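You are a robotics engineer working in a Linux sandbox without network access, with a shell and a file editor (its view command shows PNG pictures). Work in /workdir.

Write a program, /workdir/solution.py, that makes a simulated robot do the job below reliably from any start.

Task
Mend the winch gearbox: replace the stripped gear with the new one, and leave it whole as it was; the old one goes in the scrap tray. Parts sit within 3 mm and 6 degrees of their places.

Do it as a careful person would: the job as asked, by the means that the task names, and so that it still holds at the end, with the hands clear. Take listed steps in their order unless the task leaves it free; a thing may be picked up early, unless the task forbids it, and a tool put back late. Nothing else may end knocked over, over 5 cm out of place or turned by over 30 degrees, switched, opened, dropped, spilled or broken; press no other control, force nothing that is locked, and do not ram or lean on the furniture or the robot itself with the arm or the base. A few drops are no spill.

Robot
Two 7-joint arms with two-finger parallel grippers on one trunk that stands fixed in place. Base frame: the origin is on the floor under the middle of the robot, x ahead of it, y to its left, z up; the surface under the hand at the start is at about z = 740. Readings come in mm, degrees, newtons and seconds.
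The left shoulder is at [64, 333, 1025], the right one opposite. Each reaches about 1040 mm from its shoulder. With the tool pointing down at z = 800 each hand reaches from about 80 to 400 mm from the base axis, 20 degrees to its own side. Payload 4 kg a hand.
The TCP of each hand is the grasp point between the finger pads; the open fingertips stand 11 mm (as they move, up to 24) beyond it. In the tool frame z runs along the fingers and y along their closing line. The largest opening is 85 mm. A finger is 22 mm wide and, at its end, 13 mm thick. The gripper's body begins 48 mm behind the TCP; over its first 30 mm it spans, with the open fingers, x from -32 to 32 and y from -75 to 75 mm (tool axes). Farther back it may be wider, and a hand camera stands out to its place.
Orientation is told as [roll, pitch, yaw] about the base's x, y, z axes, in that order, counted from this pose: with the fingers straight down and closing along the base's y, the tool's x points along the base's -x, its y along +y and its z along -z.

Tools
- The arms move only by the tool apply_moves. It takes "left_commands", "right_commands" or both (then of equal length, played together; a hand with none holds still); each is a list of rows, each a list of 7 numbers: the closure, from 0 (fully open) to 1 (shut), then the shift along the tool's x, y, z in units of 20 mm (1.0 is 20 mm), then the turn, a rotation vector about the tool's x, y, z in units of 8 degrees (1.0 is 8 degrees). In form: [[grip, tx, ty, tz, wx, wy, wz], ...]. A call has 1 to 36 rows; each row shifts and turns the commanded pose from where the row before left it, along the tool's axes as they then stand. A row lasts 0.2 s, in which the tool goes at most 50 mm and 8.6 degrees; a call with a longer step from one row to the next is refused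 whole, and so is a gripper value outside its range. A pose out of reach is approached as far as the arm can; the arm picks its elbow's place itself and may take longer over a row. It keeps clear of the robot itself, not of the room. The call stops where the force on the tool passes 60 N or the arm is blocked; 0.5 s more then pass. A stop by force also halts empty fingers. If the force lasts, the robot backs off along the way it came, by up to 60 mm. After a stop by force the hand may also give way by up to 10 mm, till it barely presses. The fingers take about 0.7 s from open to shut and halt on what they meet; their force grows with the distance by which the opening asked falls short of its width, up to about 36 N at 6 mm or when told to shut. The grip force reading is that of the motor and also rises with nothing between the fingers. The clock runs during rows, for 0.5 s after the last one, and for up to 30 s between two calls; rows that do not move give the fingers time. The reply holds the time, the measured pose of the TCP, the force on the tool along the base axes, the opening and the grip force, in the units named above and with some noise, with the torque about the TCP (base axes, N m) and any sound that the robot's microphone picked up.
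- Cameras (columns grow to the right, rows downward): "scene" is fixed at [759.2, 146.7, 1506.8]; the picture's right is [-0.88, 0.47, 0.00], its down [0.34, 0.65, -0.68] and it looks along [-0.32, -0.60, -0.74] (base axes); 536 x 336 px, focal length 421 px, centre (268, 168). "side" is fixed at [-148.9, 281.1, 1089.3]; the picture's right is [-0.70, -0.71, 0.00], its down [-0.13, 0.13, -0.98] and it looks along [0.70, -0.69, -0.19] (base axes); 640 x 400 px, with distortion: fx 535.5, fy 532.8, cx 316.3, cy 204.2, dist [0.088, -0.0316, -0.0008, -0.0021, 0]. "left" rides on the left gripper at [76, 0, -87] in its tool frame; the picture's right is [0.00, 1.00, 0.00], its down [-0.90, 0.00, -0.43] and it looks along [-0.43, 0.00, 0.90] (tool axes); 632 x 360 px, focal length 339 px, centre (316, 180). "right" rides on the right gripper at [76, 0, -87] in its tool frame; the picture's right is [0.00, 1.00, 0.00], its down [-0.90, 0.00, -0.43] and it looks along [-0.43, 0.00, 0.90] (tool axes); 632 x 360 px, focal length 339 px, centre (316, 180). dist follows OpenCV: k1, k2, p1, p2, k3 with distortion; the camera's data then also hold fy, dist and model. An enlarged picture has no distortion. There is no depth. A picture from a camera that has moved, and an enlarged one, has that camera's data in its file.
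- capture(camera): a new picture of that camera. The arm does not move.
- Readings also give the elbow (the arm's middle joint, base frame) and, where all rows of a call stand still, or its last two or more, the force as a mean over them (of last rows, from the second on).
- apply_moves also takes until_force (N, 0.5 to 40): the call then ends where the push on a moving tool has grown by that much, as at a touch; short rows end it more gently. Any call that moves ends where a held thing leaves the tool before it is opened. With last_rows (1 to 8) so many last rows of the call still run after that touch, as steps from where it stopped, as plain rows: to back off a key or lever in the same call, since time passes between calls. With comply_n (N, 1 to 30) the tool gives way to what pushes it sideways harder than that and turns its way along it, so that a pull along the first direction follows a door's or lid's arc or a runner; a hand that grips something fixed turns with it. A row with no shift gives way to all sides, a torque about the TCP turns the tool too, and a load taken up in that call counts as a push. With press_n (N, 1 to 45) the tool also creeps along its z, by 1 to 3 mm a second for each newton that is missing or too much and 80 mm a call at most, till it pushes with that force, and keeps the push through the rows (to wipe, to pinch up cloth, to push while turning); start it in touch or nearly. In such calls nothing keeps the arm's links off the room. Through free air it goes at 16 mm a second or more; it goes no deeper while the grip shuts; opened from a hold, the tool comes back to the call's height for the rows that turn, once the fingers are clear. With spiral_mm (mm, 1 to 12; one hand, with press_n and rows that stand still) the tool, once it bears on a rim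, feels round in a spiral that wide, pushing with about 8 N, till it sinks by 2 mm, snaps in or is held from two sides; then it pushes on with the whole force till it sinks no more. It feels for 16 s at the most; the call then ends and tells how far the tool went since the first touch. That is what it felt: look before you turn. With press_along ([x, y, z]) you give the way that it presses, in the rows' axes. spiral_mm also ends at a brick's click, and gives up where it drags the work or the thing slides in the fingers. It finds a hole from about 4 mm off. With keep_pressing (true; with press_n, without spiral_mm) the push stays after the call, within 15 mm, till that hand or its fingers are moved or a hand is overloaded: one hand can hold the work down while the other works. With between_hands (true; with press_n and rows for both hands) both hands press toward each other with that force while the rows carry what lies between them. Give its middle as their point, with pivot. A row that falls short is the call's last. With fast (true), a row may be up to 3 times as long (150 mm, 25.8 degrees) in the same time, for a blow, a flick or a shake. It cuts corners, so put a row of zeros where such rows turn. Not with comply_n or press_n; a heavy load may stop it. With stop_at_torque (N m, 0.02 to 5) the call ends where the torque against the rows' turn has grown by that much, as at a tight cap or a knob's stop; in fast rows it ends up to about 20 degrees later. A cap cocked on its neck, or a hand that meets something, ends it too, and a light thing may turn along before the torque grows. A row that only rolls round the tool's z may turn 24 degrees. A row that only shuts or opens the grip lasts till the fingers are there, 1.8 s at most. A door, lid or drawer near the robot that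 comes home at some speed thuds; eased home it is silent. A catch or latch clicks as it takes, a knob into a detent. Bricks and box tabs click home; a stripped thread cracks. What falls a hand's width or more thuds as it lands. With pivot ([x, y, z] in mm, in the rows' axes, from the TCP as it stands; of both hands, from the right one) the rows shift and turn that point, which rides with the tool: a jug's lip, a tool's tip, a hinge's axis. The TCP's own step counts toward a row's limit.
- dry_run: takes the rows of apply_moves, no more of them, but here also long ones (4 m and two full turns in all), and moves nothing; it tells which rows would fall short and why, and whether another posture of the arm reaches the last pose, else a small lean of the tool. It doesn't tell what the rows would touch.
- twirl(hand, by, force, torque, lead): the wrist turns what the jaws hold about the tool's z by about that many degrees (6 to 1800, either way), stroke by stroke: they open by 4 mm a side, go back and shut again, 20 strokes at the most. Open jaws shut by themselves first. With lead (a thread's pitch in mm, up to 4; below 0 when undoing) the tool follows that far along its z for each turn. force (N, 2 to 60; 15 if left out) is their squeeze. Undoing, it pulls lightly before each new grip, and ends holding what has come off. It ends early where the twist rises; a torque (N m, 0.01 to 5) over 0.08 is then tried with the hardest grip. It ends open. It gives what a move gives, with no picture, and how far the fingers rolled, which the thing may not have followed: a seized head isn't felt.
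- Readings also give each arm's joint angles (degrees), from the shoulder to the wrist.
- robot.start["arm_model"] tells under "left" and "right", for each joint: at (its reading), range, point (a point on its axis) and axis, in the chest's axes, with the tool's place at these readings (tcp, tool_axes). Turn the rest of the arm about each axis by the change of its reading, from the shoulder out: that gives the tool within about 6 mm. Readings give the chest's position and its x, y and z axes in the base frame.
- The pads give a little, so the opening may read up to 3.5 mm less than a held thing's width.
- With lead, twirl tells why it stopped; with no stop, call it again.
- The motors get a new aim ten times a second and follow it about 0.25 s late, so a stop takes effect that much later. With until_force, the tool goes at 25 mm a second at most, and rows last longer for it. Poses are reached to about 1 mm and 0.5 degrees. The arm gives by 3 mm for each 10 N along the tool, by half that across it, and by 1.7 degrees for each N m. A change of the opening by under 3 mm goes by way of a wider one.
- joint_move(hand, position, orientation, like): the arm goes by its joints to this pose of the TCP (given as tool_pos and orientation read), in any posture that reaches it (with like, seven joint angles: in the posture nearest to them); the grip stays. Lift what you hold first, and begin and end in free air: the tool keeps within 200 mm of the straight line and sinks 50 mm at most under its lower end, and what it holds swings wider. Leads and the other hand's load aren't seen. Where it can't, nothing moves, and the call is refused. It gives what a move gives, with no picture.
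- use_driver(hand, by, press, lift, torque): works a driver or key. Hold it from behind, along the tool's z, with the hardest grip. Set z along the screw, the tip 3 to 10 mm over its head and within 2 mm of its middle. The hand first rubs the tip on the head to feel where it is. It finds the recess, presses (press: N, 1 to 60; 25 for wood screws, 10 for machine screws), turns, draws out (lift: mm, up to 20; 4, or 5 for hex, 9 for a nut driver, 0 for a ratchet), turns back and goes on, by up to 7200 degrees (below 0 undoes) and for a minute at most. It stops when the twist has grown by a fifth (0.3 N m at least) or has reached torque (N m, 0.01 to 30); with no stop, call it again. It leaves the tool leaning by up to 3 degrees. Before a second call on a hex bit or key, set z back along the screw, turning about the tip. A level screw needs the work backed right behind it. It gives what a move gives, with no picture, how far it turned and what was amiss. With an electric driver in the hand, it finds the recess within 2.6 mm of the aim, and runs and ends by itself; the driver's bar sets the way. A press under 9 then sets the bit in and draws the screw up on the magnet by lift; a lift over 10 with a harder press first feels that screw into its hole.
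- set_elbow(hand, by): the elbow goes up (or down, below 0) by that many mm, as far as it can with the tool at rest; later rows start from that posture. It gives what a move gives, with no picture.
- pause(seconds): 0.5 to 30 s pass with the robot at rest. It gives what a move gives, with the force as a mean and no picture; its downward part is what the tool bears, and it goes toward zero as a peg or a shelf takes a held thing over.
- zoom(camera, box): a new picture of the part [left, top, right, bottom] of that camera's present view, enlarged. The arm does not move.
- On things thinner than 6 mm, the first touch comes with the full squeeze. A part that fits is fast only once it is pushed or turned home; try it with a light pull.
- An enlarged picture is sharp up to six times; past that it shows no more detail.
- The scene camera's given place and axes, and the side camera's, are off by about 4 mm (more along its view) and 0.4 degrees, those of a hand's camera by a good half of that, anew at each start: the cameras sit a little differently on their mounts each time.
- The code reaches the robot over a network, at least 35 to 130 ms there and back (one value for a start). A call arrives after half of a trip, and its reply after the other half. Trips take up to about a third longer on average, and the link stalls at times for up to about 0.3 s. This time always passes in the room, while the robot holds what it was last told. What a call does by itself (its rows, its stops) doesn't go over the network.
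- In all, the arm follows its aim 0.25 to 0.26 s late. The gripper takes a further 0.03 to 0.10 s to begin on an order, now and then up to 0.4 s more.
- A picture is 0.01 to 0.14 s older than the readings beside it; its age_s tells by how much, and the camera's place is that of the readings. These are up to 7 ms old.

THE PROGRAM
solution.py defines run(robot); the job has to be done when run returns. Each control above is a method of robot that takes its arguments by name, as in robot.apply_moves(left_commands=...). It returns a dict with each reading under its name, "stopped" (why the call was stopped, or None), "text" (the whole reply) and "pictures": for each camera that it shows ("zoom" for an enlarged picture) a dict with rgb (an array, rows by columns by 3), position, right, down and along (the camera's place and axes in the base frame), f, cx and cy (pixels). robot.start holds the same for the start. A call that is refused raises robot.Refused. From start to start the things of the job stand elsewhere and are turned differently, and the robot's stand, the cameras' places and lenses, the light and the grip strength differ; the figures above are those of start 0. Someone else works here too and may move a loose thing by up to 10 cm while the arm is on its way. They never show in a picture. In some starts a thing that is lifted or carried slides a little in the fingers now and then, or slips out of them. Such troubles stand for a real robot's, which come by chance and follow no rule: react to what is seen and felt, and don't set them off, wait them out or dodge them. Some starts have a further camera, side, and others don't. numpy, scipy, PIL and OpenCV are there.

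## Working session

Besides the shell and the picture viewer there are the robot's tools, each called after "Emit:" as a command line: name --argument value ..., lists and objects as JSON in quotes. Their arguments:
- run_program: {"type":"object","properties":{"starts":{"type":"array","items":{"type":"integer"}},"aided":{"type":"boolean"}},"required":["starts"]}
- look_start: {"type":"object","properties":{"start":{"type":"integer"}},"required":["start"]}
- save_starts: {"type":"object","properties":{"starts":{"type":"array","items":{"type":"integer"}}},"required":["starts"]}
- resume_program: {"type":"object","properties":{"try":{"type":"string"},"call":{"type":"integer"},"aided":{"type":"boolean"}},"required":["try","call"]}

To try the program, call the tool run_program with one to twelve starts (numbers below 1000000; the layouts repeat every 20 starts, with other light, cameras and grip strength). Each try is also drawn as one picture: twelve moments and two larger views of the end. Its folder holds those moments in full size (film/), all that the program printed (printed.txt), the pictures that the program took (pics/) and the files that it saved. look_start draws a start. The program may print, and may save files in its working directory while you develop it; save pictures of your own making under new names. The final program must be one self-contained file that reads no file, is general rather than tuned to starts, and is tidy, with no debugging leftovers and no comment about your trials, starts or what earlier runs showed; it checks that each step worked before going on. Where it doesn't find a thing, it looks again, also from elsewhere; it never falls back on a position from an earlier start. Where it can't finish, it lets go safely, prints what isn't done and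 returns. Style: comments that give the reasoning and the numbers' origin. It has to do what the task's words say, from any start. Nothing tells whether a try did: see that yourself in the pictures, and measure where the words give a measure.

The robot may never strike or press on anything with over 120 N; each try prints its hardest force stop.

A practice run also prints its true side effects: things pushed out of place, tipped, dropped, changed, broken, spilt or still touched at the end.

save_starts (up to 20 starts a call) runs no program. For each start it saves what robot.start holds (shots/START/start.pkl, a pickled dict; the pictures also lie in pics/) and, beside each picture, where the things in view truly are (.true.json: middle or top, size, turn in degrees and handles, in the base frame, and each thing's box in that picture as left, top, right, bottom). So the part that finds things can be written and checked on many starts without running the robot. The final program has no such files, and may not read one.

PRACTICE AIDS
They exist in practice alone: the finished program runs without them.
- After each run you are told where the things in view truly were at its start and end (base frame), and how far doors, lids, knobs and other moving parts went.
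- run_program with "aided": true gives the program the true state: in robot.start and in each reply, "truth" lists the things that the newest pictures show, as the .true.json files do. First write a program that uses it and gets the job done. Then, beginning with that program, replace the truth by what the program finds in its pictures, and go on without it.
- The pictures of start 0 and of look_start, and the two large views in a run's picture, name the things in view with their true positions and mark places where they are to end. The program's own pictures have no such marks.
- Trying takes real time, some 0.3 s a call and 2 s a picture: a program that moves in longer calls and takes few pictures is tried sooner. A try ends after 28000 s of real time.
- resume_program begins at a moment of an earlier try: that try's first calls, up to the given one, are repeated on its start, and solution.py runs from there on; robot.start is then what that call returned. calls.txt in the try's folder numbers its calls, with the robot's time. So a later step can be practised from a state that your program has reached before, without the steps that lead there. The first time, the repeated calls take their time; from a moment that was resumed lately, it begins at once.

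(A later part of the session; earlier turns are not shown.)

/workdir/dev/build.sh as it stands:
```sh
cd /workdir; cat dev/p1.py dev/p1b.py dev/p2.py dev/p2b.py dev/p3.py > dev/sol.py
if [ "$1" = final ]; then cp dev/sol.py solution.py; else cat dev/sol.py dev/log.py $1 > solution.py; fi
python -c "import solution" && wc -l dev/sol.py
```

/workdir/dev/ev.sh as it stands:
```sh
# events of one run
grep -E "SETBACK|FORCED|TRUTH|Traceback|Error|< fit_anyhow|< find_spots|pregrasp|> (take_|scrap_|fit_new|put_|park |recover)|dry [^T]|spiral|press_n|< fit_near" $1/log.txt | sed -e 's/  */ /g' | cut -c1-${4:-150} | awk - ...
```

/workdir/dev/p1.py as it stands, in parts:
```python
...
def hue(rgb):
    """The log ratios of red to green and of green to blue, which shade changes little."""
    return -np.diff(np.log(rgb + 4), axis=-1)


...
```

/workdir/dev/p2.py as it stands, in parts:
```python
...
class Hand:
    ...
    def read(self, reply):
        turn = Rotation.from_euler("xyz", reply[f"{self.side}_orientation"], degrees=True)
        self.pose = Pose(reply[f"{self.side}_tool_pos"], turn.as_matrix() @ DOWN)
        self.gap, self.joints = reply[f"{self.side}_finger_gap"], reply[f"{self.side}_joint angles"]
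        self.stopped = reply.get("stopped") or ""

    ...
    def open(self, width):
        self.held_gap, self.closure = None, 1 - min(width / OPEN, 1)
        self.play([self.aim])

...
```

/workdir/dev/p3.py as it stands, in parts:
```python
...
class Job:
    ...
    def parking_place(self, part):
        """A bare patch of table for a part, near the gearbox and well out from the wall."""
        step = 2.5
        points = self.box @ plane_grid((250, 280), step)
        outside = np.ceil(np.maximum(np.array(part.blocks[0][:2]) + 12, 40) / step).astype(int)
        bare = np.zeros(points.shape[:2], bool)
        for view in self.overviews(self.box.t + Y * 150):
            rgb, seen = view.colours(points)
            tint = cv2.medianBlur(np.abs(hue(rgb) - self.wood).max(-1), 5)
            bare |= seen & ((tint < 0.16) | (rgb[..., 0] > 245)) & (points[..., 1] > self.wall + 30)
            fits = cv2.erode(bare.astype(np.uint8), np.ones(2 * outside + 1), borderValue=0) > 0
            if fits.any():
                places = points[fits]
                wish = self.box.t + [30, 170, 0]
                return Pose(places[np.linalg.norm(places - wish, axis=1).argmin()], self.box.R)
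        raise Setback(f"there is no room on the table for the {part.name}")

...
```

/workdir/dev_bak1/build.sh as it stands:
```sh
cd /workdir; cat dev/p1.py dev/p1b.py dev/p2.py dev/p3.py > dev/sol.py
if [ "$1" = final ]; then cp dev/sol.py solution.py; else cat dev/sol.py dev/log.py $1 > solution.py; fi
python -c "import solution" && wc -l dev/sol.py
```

View /tmp/m1.png

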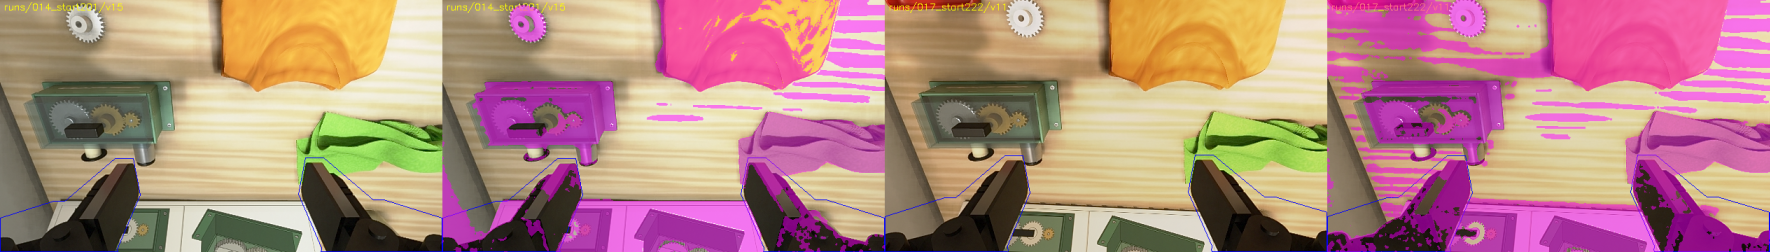

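```bash
cd /workdir; export OMP_NUM_THREADS=1; python - <<'E'
p=open('dev/p3.py').read()
a=p.index("            tint = cv2.medianBlur"); b=p.index("            fits = cv2.erode")
p=p[:a]+'''            wooden = (np.abs(hue(rgb) - self.wood).max(-1) < 0.2) | (rgb > [245, 225, 150]).all(-1)   # or glare
            bare |= seen & (cv2.medianBlur(np.uint8(wooden), 7) > 0) & (points[..., 1] > self.wall + 30)
'''+p[b:]
p=p.replace("wish = self.box.t + [30, 170, 0]","wish = self.box.t + [20, 170, 0]")
open('dev/p3.py','w').write(p)
E
bash dev/build.sh dev/hook.py
```

```text
1201 dev/sol.py
```

Emit:
run_program --starts '[221,222,223,230,232,227,224,225]' --aided true

```text
start 221: the program ran to its end; ended at 2144 s after 548 calls; force stops 0; side effects: none; picture: runs/018_start221/film.png
truly, at the start (base frame, mm): new gear middle [532.0, -450.0, 751.0], turned -6.0 degrees; gearbox cover middle [638.0, -442.0, 800.0], turned -90.0 degrees; stripped gear middle [638.0, -428.0, 790.0], turned -90.0 degrees; scrap tray top [422.0, -430.0, 744.0], turned -95.0 degrees; folded orange t-shirt middle [505.0, -202.0, 771.0], turned -89.0 degrees; scrap tray middle [422.0, -430.0, 751.0], turned -95.0 degrees; folded orange t-shirt middle [508.0, -198.0, 750.0], turned -91.0 degrees; microfiber cloth middle [694.0, -54.0, 759.0]
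truly, at the end (base frame, mm): new gear middle [532.0, -450.0, 751.0], turned -6.0 degrees; gearbox cover middle [620.0, -296.0, 762.0], turned -121.0 degrees; stripped gear middle [638.0, -428.0, 790.0], turned -90.0 degrees; scrap tray top [422.0, -430.0, 744.0], turned -95.0 degrees; folded orange t-shirt middle [504.0, -202.0, 771.0], turned -89.0 degrees; scrap tray middle [422.0, -430.0, 751.0], turned -95.0 degrees; folded orange t-shirt middle [508.0, -198.0, 750.0], turned -91.0 degrees; microfiber cloth middle [694.0, -54.0, 759.0]
Stopped, as the cover was not found. Not done: taking the cover off, scrapping the stripped gear, fitting the new gear, putting the cover back, a last look in the scrap tray

start 222: the program ran to its end; ended at 194 s after 120 calls; force stops 0; side effects: none; picture: runs/018_start222/film.png
truly, at the start (base frame, mm): new gear middle [527.0, -438.0, 751.0], turned 50.0 degrees; gearbox cover middle [638.0, -492.0, 800.0], turned -90.0 degrees; stripped gear middle [638.0, -478.0, 790.0], turned -90.0 degrees; scrap tray top [470.0, -534.0, 744.0], turned 2.0 degrees; scrap tray middle [470.0, -534.0, 751.0], turned 2.0 degrees; folded orange t-shirt middle [505.0, -252.0, 771.0], turned -89.0 degrees; folded orange t-shirt middle [508.0, -248.0, 750.0], turned -91.0 degrees; microfiber cloth middle [694.0, -104.0, 759.0]
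truly, at the end (base frame, mm): new gear middle [527.0, -438.0, 751.0], turned 50.0 degrees; gearbox cover middle [727.0, -323.0, 769.0], turned -91.0 degrees; stripped gear middle [638.0, -478.0, 790.0], turned -90.0 degrees; scrap tray top [470.0, -534.0, 744.0], turned 2.0 degrees; gearbox leaflet middle [914.0, -380.0, 873.0], turned -94.0 degrees; microfiber cloth middle [694.0, -104.0, 759.0]; folded orange t-shirt middle [505.0, -252.0, 771.0], turned -89.0 degrees; scrap cup middle [858.0, -88.0, 770.0], turned -100.0 degrees; folded orange t-shirt middle [508.0, -248.0, 750.0], turned -91.0 degrees; scrap tray middle [470.0, -534.0, 751.0], turned 2.0 degrees
Stopped, as the hand was held up on its way. Not done: taking the cover off, scrapping the stripped gear, fitting the new gear, putting the cover back, a last look in the scrap tray

start 223: the program ran to its end; ended at 351 s after 186 calls; force stops 0; side effects: none; picture: runs/018_start223/film.png
truly, at the start (base frame, mm): new gear middle [533.0, -263.0, 751.0], turned 163.0 degrees; gearbox cover middle [638.0, -342.0, 800.0], turned -90.0 degrees; stripped gear middle [638.0, -328.0, 790.0], turned -90.0 degrees; scrap tray top [468.0, -396.0, 744.0], turned -92.0 degrees; folded orange t-shirt middle [505.0, -102.0, 771.0], turned -89.0 degrees; folded orange t-shirt middle [508.0, -98.0, 750.0], turned -91.0 degrees; scrap tray middle [468.0, -396.0, 751.0], turned -92.0 degrees; microfiber cloth middle [694.0, 46.0, 759.0]
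truly, at the end (base frame, mm): new gear middle [638.0, -329.0, 790.0], turned 151.0 degrees; gearbox cover middle [638.0, -342.0, 800.0], turned -90.0 degrees; stripped gear middle [463.0, -399.0, 755.0], turned -168.0 degrees; scrap tray top [464.0, -399.0, 744.0], turned -91.0 degrees; scrap tray middle [464.0, -399.0, 751.0], turned -91.0 degrees; folded orange t-shirt middle [505.0, -102.0, 771.0], turned -89.0 degrees; folded orange t-shirt middle [508.0, -98.0, 750.0], turned -91.0 degrees; microfiber cloth middle [694.0, 46.0, 759.0]
The gearbox is mended.

start 230: the program ran to its end; ended at 729 s after 281 calls; force stops 0; side effects: none; picture: runs/018_start230/film.png
truly, at the start (base frame, mm): new gear middle [347.0, -343.0, 751.0], turned -23.0 degrees; gearbox cover middle [588.0, -342.0, 800.0], turned -90.0 degrees; stripped gear middle [588.0, -328.0, 790.0], turned -90.0 degrees; scrap tray top [463.0, -319.0, 744.0], turned -177.0 degrees; folded orange t-shirt middle [455.0, -102.0, 771.0], turned -89.0 degrees; folded orange t-shirt middle [458.0, -98.0, 750.0], turned -91.0 degrees; scrap tray middle [463.0, -319.0, 751.0], turned -177.0 degrees; microfiber cloth middle [644.0, 46.0, 759.0]
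truly, at the end (base frame, mm): new gear middle [347.0, -343.0, 751.0], turned -23.0 degrees; gearbox cover middle [579.0, -173.0, 767.0], turned -89.0 degrees; stripped gear middle [588.0, -328.0, 790.0], turned -90.0 degrees; scrap tray top [463.0, -319.0, 744.0], turned -177.0 degrees; scrap tray middle [463.0, -319.0, 751.0], turned -177.0 degrees; folded orange t-shirt middle [452.0, -102.0, 771.0], turned -89.0 degrees; folded orange t-shirt middle [456.0, -97.0, 750.0], turned -92.0 degrees; microfiber cloth middle [644.0, 46.0, 759.0]
Stopped, as the cover was not found. Not done: taking the cover off, scrapping the stripped gear, fitting the new gear, putting the cover back, a last look in the scrap tray

start 232: the program ran to its end; ended at 744 s after 342 calls; force stops 0; side effects: none; picture: runs/018_start232/film.png
truly, at the start (base frame, mm): new gear middle [734.0, -514.0, 751.0], turned -86.0 degrees; gearbox cover middle [638.0, -442.0, 800.0], turned -90.0 degrees; stripped gear middle [638.0, -428.0, 790.0], turned -90.0 degrees; scrap tray top [498.0, -434.0, 744.0], turned -30.0 degrees; folded orange t-shirt middle [505.0, -202.0, 771.0], turned -89.0 degrees; folded orange t-shirt middle [508.0, -198.0, 750.0], turned -91.0 degrees; scrap tray middle [498.0, -434.0, 751.0], turned -30.0 degrees; microfiber cloth middle [694.0, -54.0, 759.0]
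truly, at the end (base frame, mm): new gear middle [738.0, -513.0, 753.0], turned 126.0 degrees; gearbox cover middle [660.0, -273.0, 762.0], turned -90.0 degrees; stripped gear middle [496.0, -435.0, 755.0], turned -85.0 degrees; scrap tray top [498.0, -434.0, 744.0], turned -30.0 degrees; scrap tray middle [498.0, -434.0, 751.0], turned -30.0 degrees; gearbox leaflet middle [902.0, -323.0, 873.0], turned -92.0 degrees; folded orange t-shirt middle [505.0, -202.0, 771.0], turned -89.0 degrees; folded orange t-shirt middle [508.0, -198.0, 750.0], turned -91.0 degrees; microfiber cloth middle [694.0, -54.0, 759.0]
Stopped, as the fingers did not shut on the part. Not done: fitting the new gear, putting the cover back, a last look in the scrap tray

start 227: the program ran to its end; ended at 180 s after 99 calls; force stops 0; side effects: none; picture: runs/018_start227/film.png
truly, at the start (base frame, mm): new gear middle [392.0, -486.0, 751.0], turned 153.0 degrees; gearbox cover middle [538.0, -392.0, 800.0], turned -90.0 degrees; stripped gear middle [538.0, -378.0, 790.0], turned -90.0 degrees; scrap tray top [386.0, -373.0, 744.0], turned 157.0 degrees; folded orange t-shirt middle [405.0, -152.0, 771.0], turned -89.0 degrees; folded orange t-shirt middle [408.0, -148.0, 750.0], turned -91.0 degrees; microfiber cloth middle [594.0, -4.0, 759.0]; scrap tray middle [386.0, -373.0, 751.0], turned 157.0 degrees
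truly, at the end (base frame, mm): new gear middle [392.0, -486.0, 751.0], turned 153.0 degrees; gearbox cover middle [606.0, -219.0, 762.0], turned -99.0 degrees; stripped gear middle [538.0, -378.0, 790.0], turned -90.0 degrees; scrap tray top [386.0, -373.0, 744.0], turned 157.0 degrees; folded orange t-shirt middle [409.0, -154.0, 771.0], turned -89.0 degrees; folded orange t-shirt middle [413.0, -150.0, 750.0], turned -92.0 degrees; microfiber cloth middle [594.0, -4.0, 759.0]; scrap tray middle [386.0, -373.0, 751.0], turned 157.0 degrees; gearbox leaflet middle [809.0, -263.0, 873.0], turned -88.0 degrees; scrap cup middle [758.0, 12.0, 770.0], turned -100.0 degrees
Stopped, as the hand was held up on its way. Not done: taking the cover off, scrapping the stripped gear, fitting the new gear, putting the cover back, a last look in the scrap tray

start 224: the program ran to its end; ended at 412 s after 229 calls; force stops 0; side effects: none; picture: runs/018_start224/film.png
truly, at the start (base frame, mm): new gear middle [434.0, -418.0, 751.0], turned -95.0 degrees; gearbox cover middle [538.0, -492.0, 800.0], turned -90.0 degrees; stripped gear middle [538.0, -478.0, 790.0], turned -90.0 degrees; scrap tray top [399.0, -545.0, 744.0], turned -95.0 degrees; microfiber cloth middle [594.0, -104.0, 759.0]; folded orange t-shirt middle [405.0, -252.0, 771.0], turned -89.0 degrees; folded orange t-shirt middle [408.0, -248.0, 750.0], turned -91.0 degrees; scrap tray middle [399.0, -545.0, 751.0], turned -95.0 degrees; scrap cup middle [758.0, -88.0, 770.0], turned -100.0 degrees
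truly, at the end (base frame, mm): new gear middle [538.0, -479.0, 790.0], turned -117.0 degrees; gearbox cover middle [545.0, -321.0, 769.0], turned -91.0 degrees; stripped gear middle [396.0, -544.0, 755.0], turned -68.0 degrees; scrap tray top [399.0, -545.0, 744.0], turned -95.0 degrees; folded orange t-shirt middle [404.0, -252.0, 771.0], turned -89.0 degrees; folded orange t-shirt middle [408.0, -248.0, 750.0], turned -91.0 degrees; microfiber cloth middle [594.0, -104.0, 759.0]; scrap tray middle [399.0, -545.0, 751.0], turned -95.0 degrees; gearbox leaflet middle [797.0, -376.0, 873.0], turned -92.0 degrees; scrap cup middle [758.0, -88.0, 770.0], turned -100.0 degrees
Stopped, as the hand was held up on its way. Not done: putting the cover back, a last look in the scrap tray

start 225: the program ran to its end; ended at 639 s after 275 calls; force stops 0; side effects: none; picture: runs/018_start225/film.png
truly, at the start (base frame, mm): new gear middle [542.0, -444.0, 751.0], turned -84.0 degrees; gearbox cover middle [688.0, -492.0, 800.0], turned -90.0 degrees; stripped gear middle [688.0, -478.0, 790.0], turned -90.0 degrees; scrap tray top [527.0, -547.0, 744.0], turned 118.0 degrees; scrap tray middle [527.0, -547.0, 751.0], turned 118.0 degrees; folded orange t-shirt middle [555.0, -252.0, 771.0], turned -89.0 degrees; folded orange t-shirt middle [558.0, -248.0, 750.0], turned -91.0 degrees; microfiber cloth middle [744.0, -104.0, 759.0]
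truly, at the end (base frame, mm): new gear middle [542.0, -444.0, 751.0], turned -84.0 degrees; gearbox cover middle [683.0, -322.0, 764.0], turned -91.0 degrees; stripped gear middle [688.0, -478.0, 790.0], turned -90.0 degrees; scrap tray top [527.0, -547.0, 744.0], turned 118.0 degrees; folded orange t-shirt middle [553.0, -252.0, 771.0], turned -89.0 degrees; folded orange t-shirt middle [557.0, -248.0, 750.0], turned -91.0 degrees; gearbox leaflet middle [959.0, -379.0, 873.0], turned -88.0 degrees; scrap tray middle [527.0, -547.0, 751.0], turned 118.0 degrees; microfiber cloth middle [744.0, -104.0, 759.0]; scrap cup middle [908.0, -88.0, 770.0], turned -100.0 degrees
Stopped, as the hand was held up on its way. Not done: taking the cover off, scrapping the stripped gear, fitting the new gear, putting the cover back, a last look in the scrap tray
```

```bash
cd /workdir; for s in 221 222 230 227 224 225; do echo == $s; t=$(grep "FORCED DROP c" runs/018_start$s/log.txt | tail -1 | awk '{print $1}'); bash dev/ev.sh runs/018_start$s $t 400 130 | grep -vE "> (recover|take_|put_|park)|find_spots \(v[0-9]*\)" | head -17; done
```

```text
== 221
 55.2 TRUTH gearbox cover [638.0, -443.0, 823.0] yaw -90.0 tilt 0
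 55.2 FORCED DROP cover
 59.3 TRUTH gearbox cover [620.0, -296.0, 762.0] yaw -121.0 tilt 177
 59.3 SETBACK the part slipped out of the fingers
 74.5 < find_spots (v14,v15,v16) ((0.27,[ 624. -290.7 743.6])) cpu 0.1
 74.5 < fit_anyhow (0.35,<[ 589.5 -278.8 757.1] y-30.7 t104.4>) cpu 19.9
 103.4 < find_spots (v17,v18,v19) ((0.21,[ 540. -290.7 743.6])) cpu 0.2
 103.4 < fit_anyhow (0.25,<[ 526.1 -260.4 743.3] y-85.3 t95.5>) cpu 17.9
 130.1 < find_spots (v20,v21,v22) ((0.19,[ 496. -292.7 743.6])) cpu 0.2
 130.1 < fit_anyhow (0.20,<[ 492.4 -259.1 748.1] y-86.6 t95.4>) cpu 18.9
 162.6 < find_spots (v24,v25,v26) ((0.18,[ 460. -292.7 743.6])) cpu 0.1
 162.6 < fit_anyhow (0.22,<[ 456. -259. 741.8] y79.0 t92.7>) cpu 20.0
 191.0 < find_spots (v27,v28,v29) ((0.21,[ 396. -278.7 743.6])) cpu 0.1
 191.0 < fit_anyhow (0.26,<[ 357.3 -270.1 749.2] y9.6 t97.6>) cpu 20.9
 224.8 < find_spots (v31,v32,v33) ((0.13,[ 618. -516.7 827.6])) cpu 0.1
 224.8 < fit_anyhow (0.20,<[ 623.2 -549. 814.4] y-88.4 t87.4>) cpu 22.5
 259.8 < find_spots (v35,v36,v37) ((0.19,[ 704. -418.7 743.6])) cpu 0.2
== 222
 55.0 TRUTH gearbox cover [638.0, -494.0, 822.0] yaw -90.0 tilt 0
 55.0 FORCED DROP cover
 59.1 TRUTH gearbox cover [721.0, -371.0, 761.0] yaw -41.0 tilt 145
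 59.1 SETBACK the part slipped out of the fingers
 74.4 < find_spots (v14,v15,v16) ((0.30,[ 723.9 -366.5 749.8])) cpu 0.2
 74.4 < fit_anyhow (0.72,<[ 713. -380.5 779.4] y48.9 t145.2>) cpu 16.3
 74.4 dry right hand would fall short: row 3 (row 3: joint 4 at its end (1 is at the shoulder); short by 32.0 mm and 13.0 degrees;
 97.0 < pregrasp (0.70,<[ 712.6 -380.8 779.7] y48.8 t145.1>)
 103.9 TRUTH gearbox cover [721.0, -372.0, 783.0] yaw -42.0 tilt 145
 110.6 TRUTH gearbox cover [728.0, -323.0, 796.0] yaw -91.0 tilt 93
 113.6 TRUTH gearbox cover [729.0, -323.0, 769.0] yaw -91.0 tilt 93
 114.6 TRUTH gearbox cover [727.0, -323.0, 769.0] yaw -91.0 tilt 90
 123.8 < fit_near (0.69,<[ 705.4 -322.7 768.3] y-1.0 t89.9>) cpu 1.8
 123.8 dry right hand would fall short: row 1 (row 1: joint 7 at its end (1 is at the shoulder); short by 59.0 mm and 10.0 degrees
 128.9 SETBACK the hand was held up on its way
 131.0 SETBACK the hand was held up on its way
 136.6 < fit_near (0.79,<[ 705.3 -322.8 769.1] y-0.9 t90.0>) cpu 1.8
== 230
 66.1 TRUTH gearbox cover [588.0, -342.0, 822.0] yaw -90.0 tilt 0
 66.1 FORCED DROP cover
 70.4 TRUTH gearbox cover [707.0, -183.0, 761.0] yaw -82.0 tilt 145
 70.4 SETBACK the part slipped out of the fingers
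 86.3 < find_spots (v14,v15,v16) ((0.28,[ 695.9 -182.5 746.3])) cpu 0.1
 86.3 < fit_anyhow (0.59,<[ 719.8 -181. 779.8] y8.4 t144.8>) cpu 19.7
 111.4 < pregrasp (0.60,<[ 719.6 -180.8 780.1] y8.1 t144.8>)
 116.6 TRUTH gearbox cover [708.0, -186.0, 761.0] yaw -82.0 tilt 145
 118.4 TRUTH gearbox cover [708.0, -186.0, 785.0] yaw -82.0 tilt 145
 118.4 dry right hand would fall short: row 2 (row 2: joint 7 at its end (1 is at the shoulder); short by 42.0 mm and 21.0 degrees
 118.4 dry right hand would fall short: row 2 (row 2: joint 7 at its end (1 is at the shoulder); short by 28.0 mm and 12.0 degrees
 122.2 TRUTH gearbox cover [603.0, -177.0, 838.0] yaw -89.0 tilt 116
 122.2 SETBACK the hand was held up on its way
 122.2 dry right hand would fall short: row 1 (row 1: joint 6, 7 at its end (1 is at the shoulder); short by 73.0 mm and 18.0 degr
 122.2 dry right hand would fall short: row 1 (row 1: joint 6, 7 at its end (1 is at the shoulder); short by 67.0 mm and 11.0 degr
 122.2 dry right hand would fall short: row 1 (row 1: joint 6, 7 at its end (1 is at the shoulder); short by 12.0 mm and 1.0 degre
 125.4 TRUTH gearbox cover [589.0, -174.0, 797.0] yaw -90.0 tilt 118
== 227
 55.4 TRUTH gearbox cover [538.0, -393.0, 822.0] yaw -90.0 tilt 0
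 55.4 FORCED DROP cover
 59.6 TRUTH gearbox cover [514.0, -251.0, 763.0] yaw -127.0 tilt 141
 59.6 SETBACK the part slipped out of the fingers
 74.8 < find_spots (v14,v15,v16) ((0.25,[ 504.3 -250.4 753.9])) cpu 0.1
 74.8 < fit_anyhow (0.69,<[ 525.5 -260.1 779.7] y-36.8 t140.2>) cpu 19.2
 99.7 < pregrasp (0.73,<[ 525.4 -260.4 779.8] y-36.6 t140.4>)
 104.7 TRUTH gearbox cover [513.0, -254.0, 763.0] yaw -127.0 tilt 141
 106.4 TRUTH gearbox cover [513.0, -253.0, 785.0] yaw -127.0 tilt 141
 111.6 TRUTH gearbox cover [536.0, -223.0, 795.0] yaw -90.0 tilt 98
 114.6 TRUTH gearbox cover [535.0, -223.0, 770.0] yaw -90.0 tilt 98
 115.6 TRUTH gearbox cover [538.0, -223.0, 769.0] yaw -91.0 tilt 92
 117.4 TRUTH gearbox cover [540.0, -224.0, 769.0] yaw -89.0 tilt 94
 121.5 TRUTH gearbox cover [542.0, -224.0, 769.0] yaw -89.0 tilt 90
 124.0 < fit_near (0.65,<[ 563.6 -223.5 768.7] y1.1 t90.0>) cpu 1.8
 132.7 < pregrasp (0.61,<[ 563.9 -223.6 769.1] y1.3 t90.1>)
 134.4 SETBACK the hand was held up on its way
== 224
 259.8 TRUTH gearbox cover [561.0, -323.0, 784.0] yaw -90.0 tilt 0
 259.8 FORCED DROP cover
 263.8 TRUTH gearbox cover [640.0, -334.0, 761.0] yaw -60.0 tilt 145
 263.8 SETBACK the part slipped out of the fingers
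 279.2 < find_spots (v44,v45,v46) ((0.26,[ 629.9 -338.7 743.7])) cpu 0.1
 279.2 < fit_anyhow (0.62,<[ 650.4 -327.4 780.1] y30.5 t144.2>) cpu 22.1
 306.8 < pregrasp (0.72,<[ 650.6 -327.3 779.9] y30.4 t144.4>)
 313.7 TRUTH gearbox cover [640.0, -332.0, 783.0] yaw -60.0 tilt 145
 318.8 TRUTH gearbox cover [538.0, -321.0, 797.0] yaw -90.0 tilt 98
 321.8 TRUTH gearbox cover [539.0, -321.0, 770.0] yaw -90.0 tilt 97
 323.2 TRUTH gearbox cover [542.0, -322.0, 769.0] yaw -90.0 tilt 90
 325.1 TRUTH gearbox cover [544.0, -321.0, 769.0] yaw -91.0 tilt 93
 327.6 < fit_near (0.57,<[ 567.6 -321.2 769.4] y-1.3 t90.0>) cpu 2.3
 338.1 SETBACK the hand was held up on its way
 340.1 SETBACK the hand was held up on its way
 345.2 < fit_near (0.60,<[ 567.1 -321.5 769.2] y-0.9 t90.5>) cpu 2.3
 352.0 SETBACK the hand was held up on its way
== 225
 56.2 TRUTH gearbox cover [687.0, -493.0, 822.0] yaw -90.0 tilt 0
 56.2 FORCED DROP cover
 59.9 TRUTH gearbox cover [797.0, -344.0, 761.0] yaw -42.0 tilt 145
 59.9 SETBACK the part slipped out of the fingers
 75.4 < find_spots (v14,v15,v16) ((0.26,[ 790. -352.6 743.7])) cpu 0.1
 75.4 < fit_anyhow (0.59,<[ 805.3 -335.3 779.7] y47.6 t144.7>) cpu 19.7
 101.6 < pregrasp (0.69,<[ 804.6 -335. 779.8] y47.5 t144.5>)
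 106.4 TRUTH gearbox cover [795.0, -343.0, 762.0] yaw -42.0 tilt 145
 108.2 TRUTH gearbox cover [795.0, -344.0, 782.0] yaw -43.0 tilt 145
 108.2 dry right hand would fall short: row 3, 4 (row 3: joint 4 at its end (1 is at the shoulder); short by 12.0 mm and 14.0 degr
 108.2 dry right hand would fall short: row 2, 3 (row 2: joint 4 at its end (1 is at the shoulder); short by 4.0 mm and 5.0 degree
 108.2 dry right hand would fall short: row 3 (row 3: joint 4 at its end (1 is at the shoulder); short by 16.0 mm and 16.0 degrees
 108.2 dry right hand would fall short: row 3 (row 3: joint 7 at its end (1 is at the shoulder); short by 3.0 mm and 3.0 degrees; 
 113.5 TRUTH gearbox cover [690.0, -321.0, 792.0] yaw -91.0 tilt 129
 116.5 TRUTH gearbox cover [691.0, -321.0, 766.0] yaw -91.0 tilt 129
 117.7 TRUTH gearbox cover [686.0, -321.0, 764.0] yaw -91.0 tilt 139
 125.4 < fit_near (0.40,<[ 702.7 -321.3 779.2] y-1.1 t134.9>) cpu 2.1
```

```bash
cd /workdir; ls; ls dev; ls runs | tail -30; wc -l dev/p*.py; cat dev/build.sh
```

```text
dev
dev_bak1
pics
runs
shots
solution.py
start0
base.py
build.sh
bundle.py
collect1.py
collect2.py
core.py
ds.py
ev.sh
exp3.py
geo.py
hook.py
log.py
mont.py
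mounts.pkl
p1.py
p1b.py
p2.py
p2b.py
p3.py
show.py
sm.sh
sol.py
t_cal.py
t_col.py
t_cov.py
t_fit.py
t_fit2.py
t_map.py
t_mask.py
t_park.py
t_search.py
t_sil.py
012_start12
013_start0
014_start201
014_start202
014_start203
014_start204
014_start205
014_start206
014_start207
014_start208
014_start209
014_start210
014_start212
014_start214
015_start212
016_start12
017_start221
017_start222
017_start223
017_start227
017_start230
017_start232
018_start221
018_start222
018_start223
018_start224
018_start225
018_start227
018_start230
018_start232
  435 dev/p1.py
   99 dev/p1b.py
  125 dev/p2.py
  122 dev/p2b.py
  420 dev/p3.py
 1201 total
cd /workdir; cat dev/p1.py dev/p1b.py dev/p2.py dev/p2b.py dev/p3.py > dev/sol.py
if [ "$1" = final ]; then cp dev/sol.py solution.py; else cat dev/sol.py dev/log.py $1 > solution.py; fi
python -c "import solution" && wc -l dev/sol.py
```

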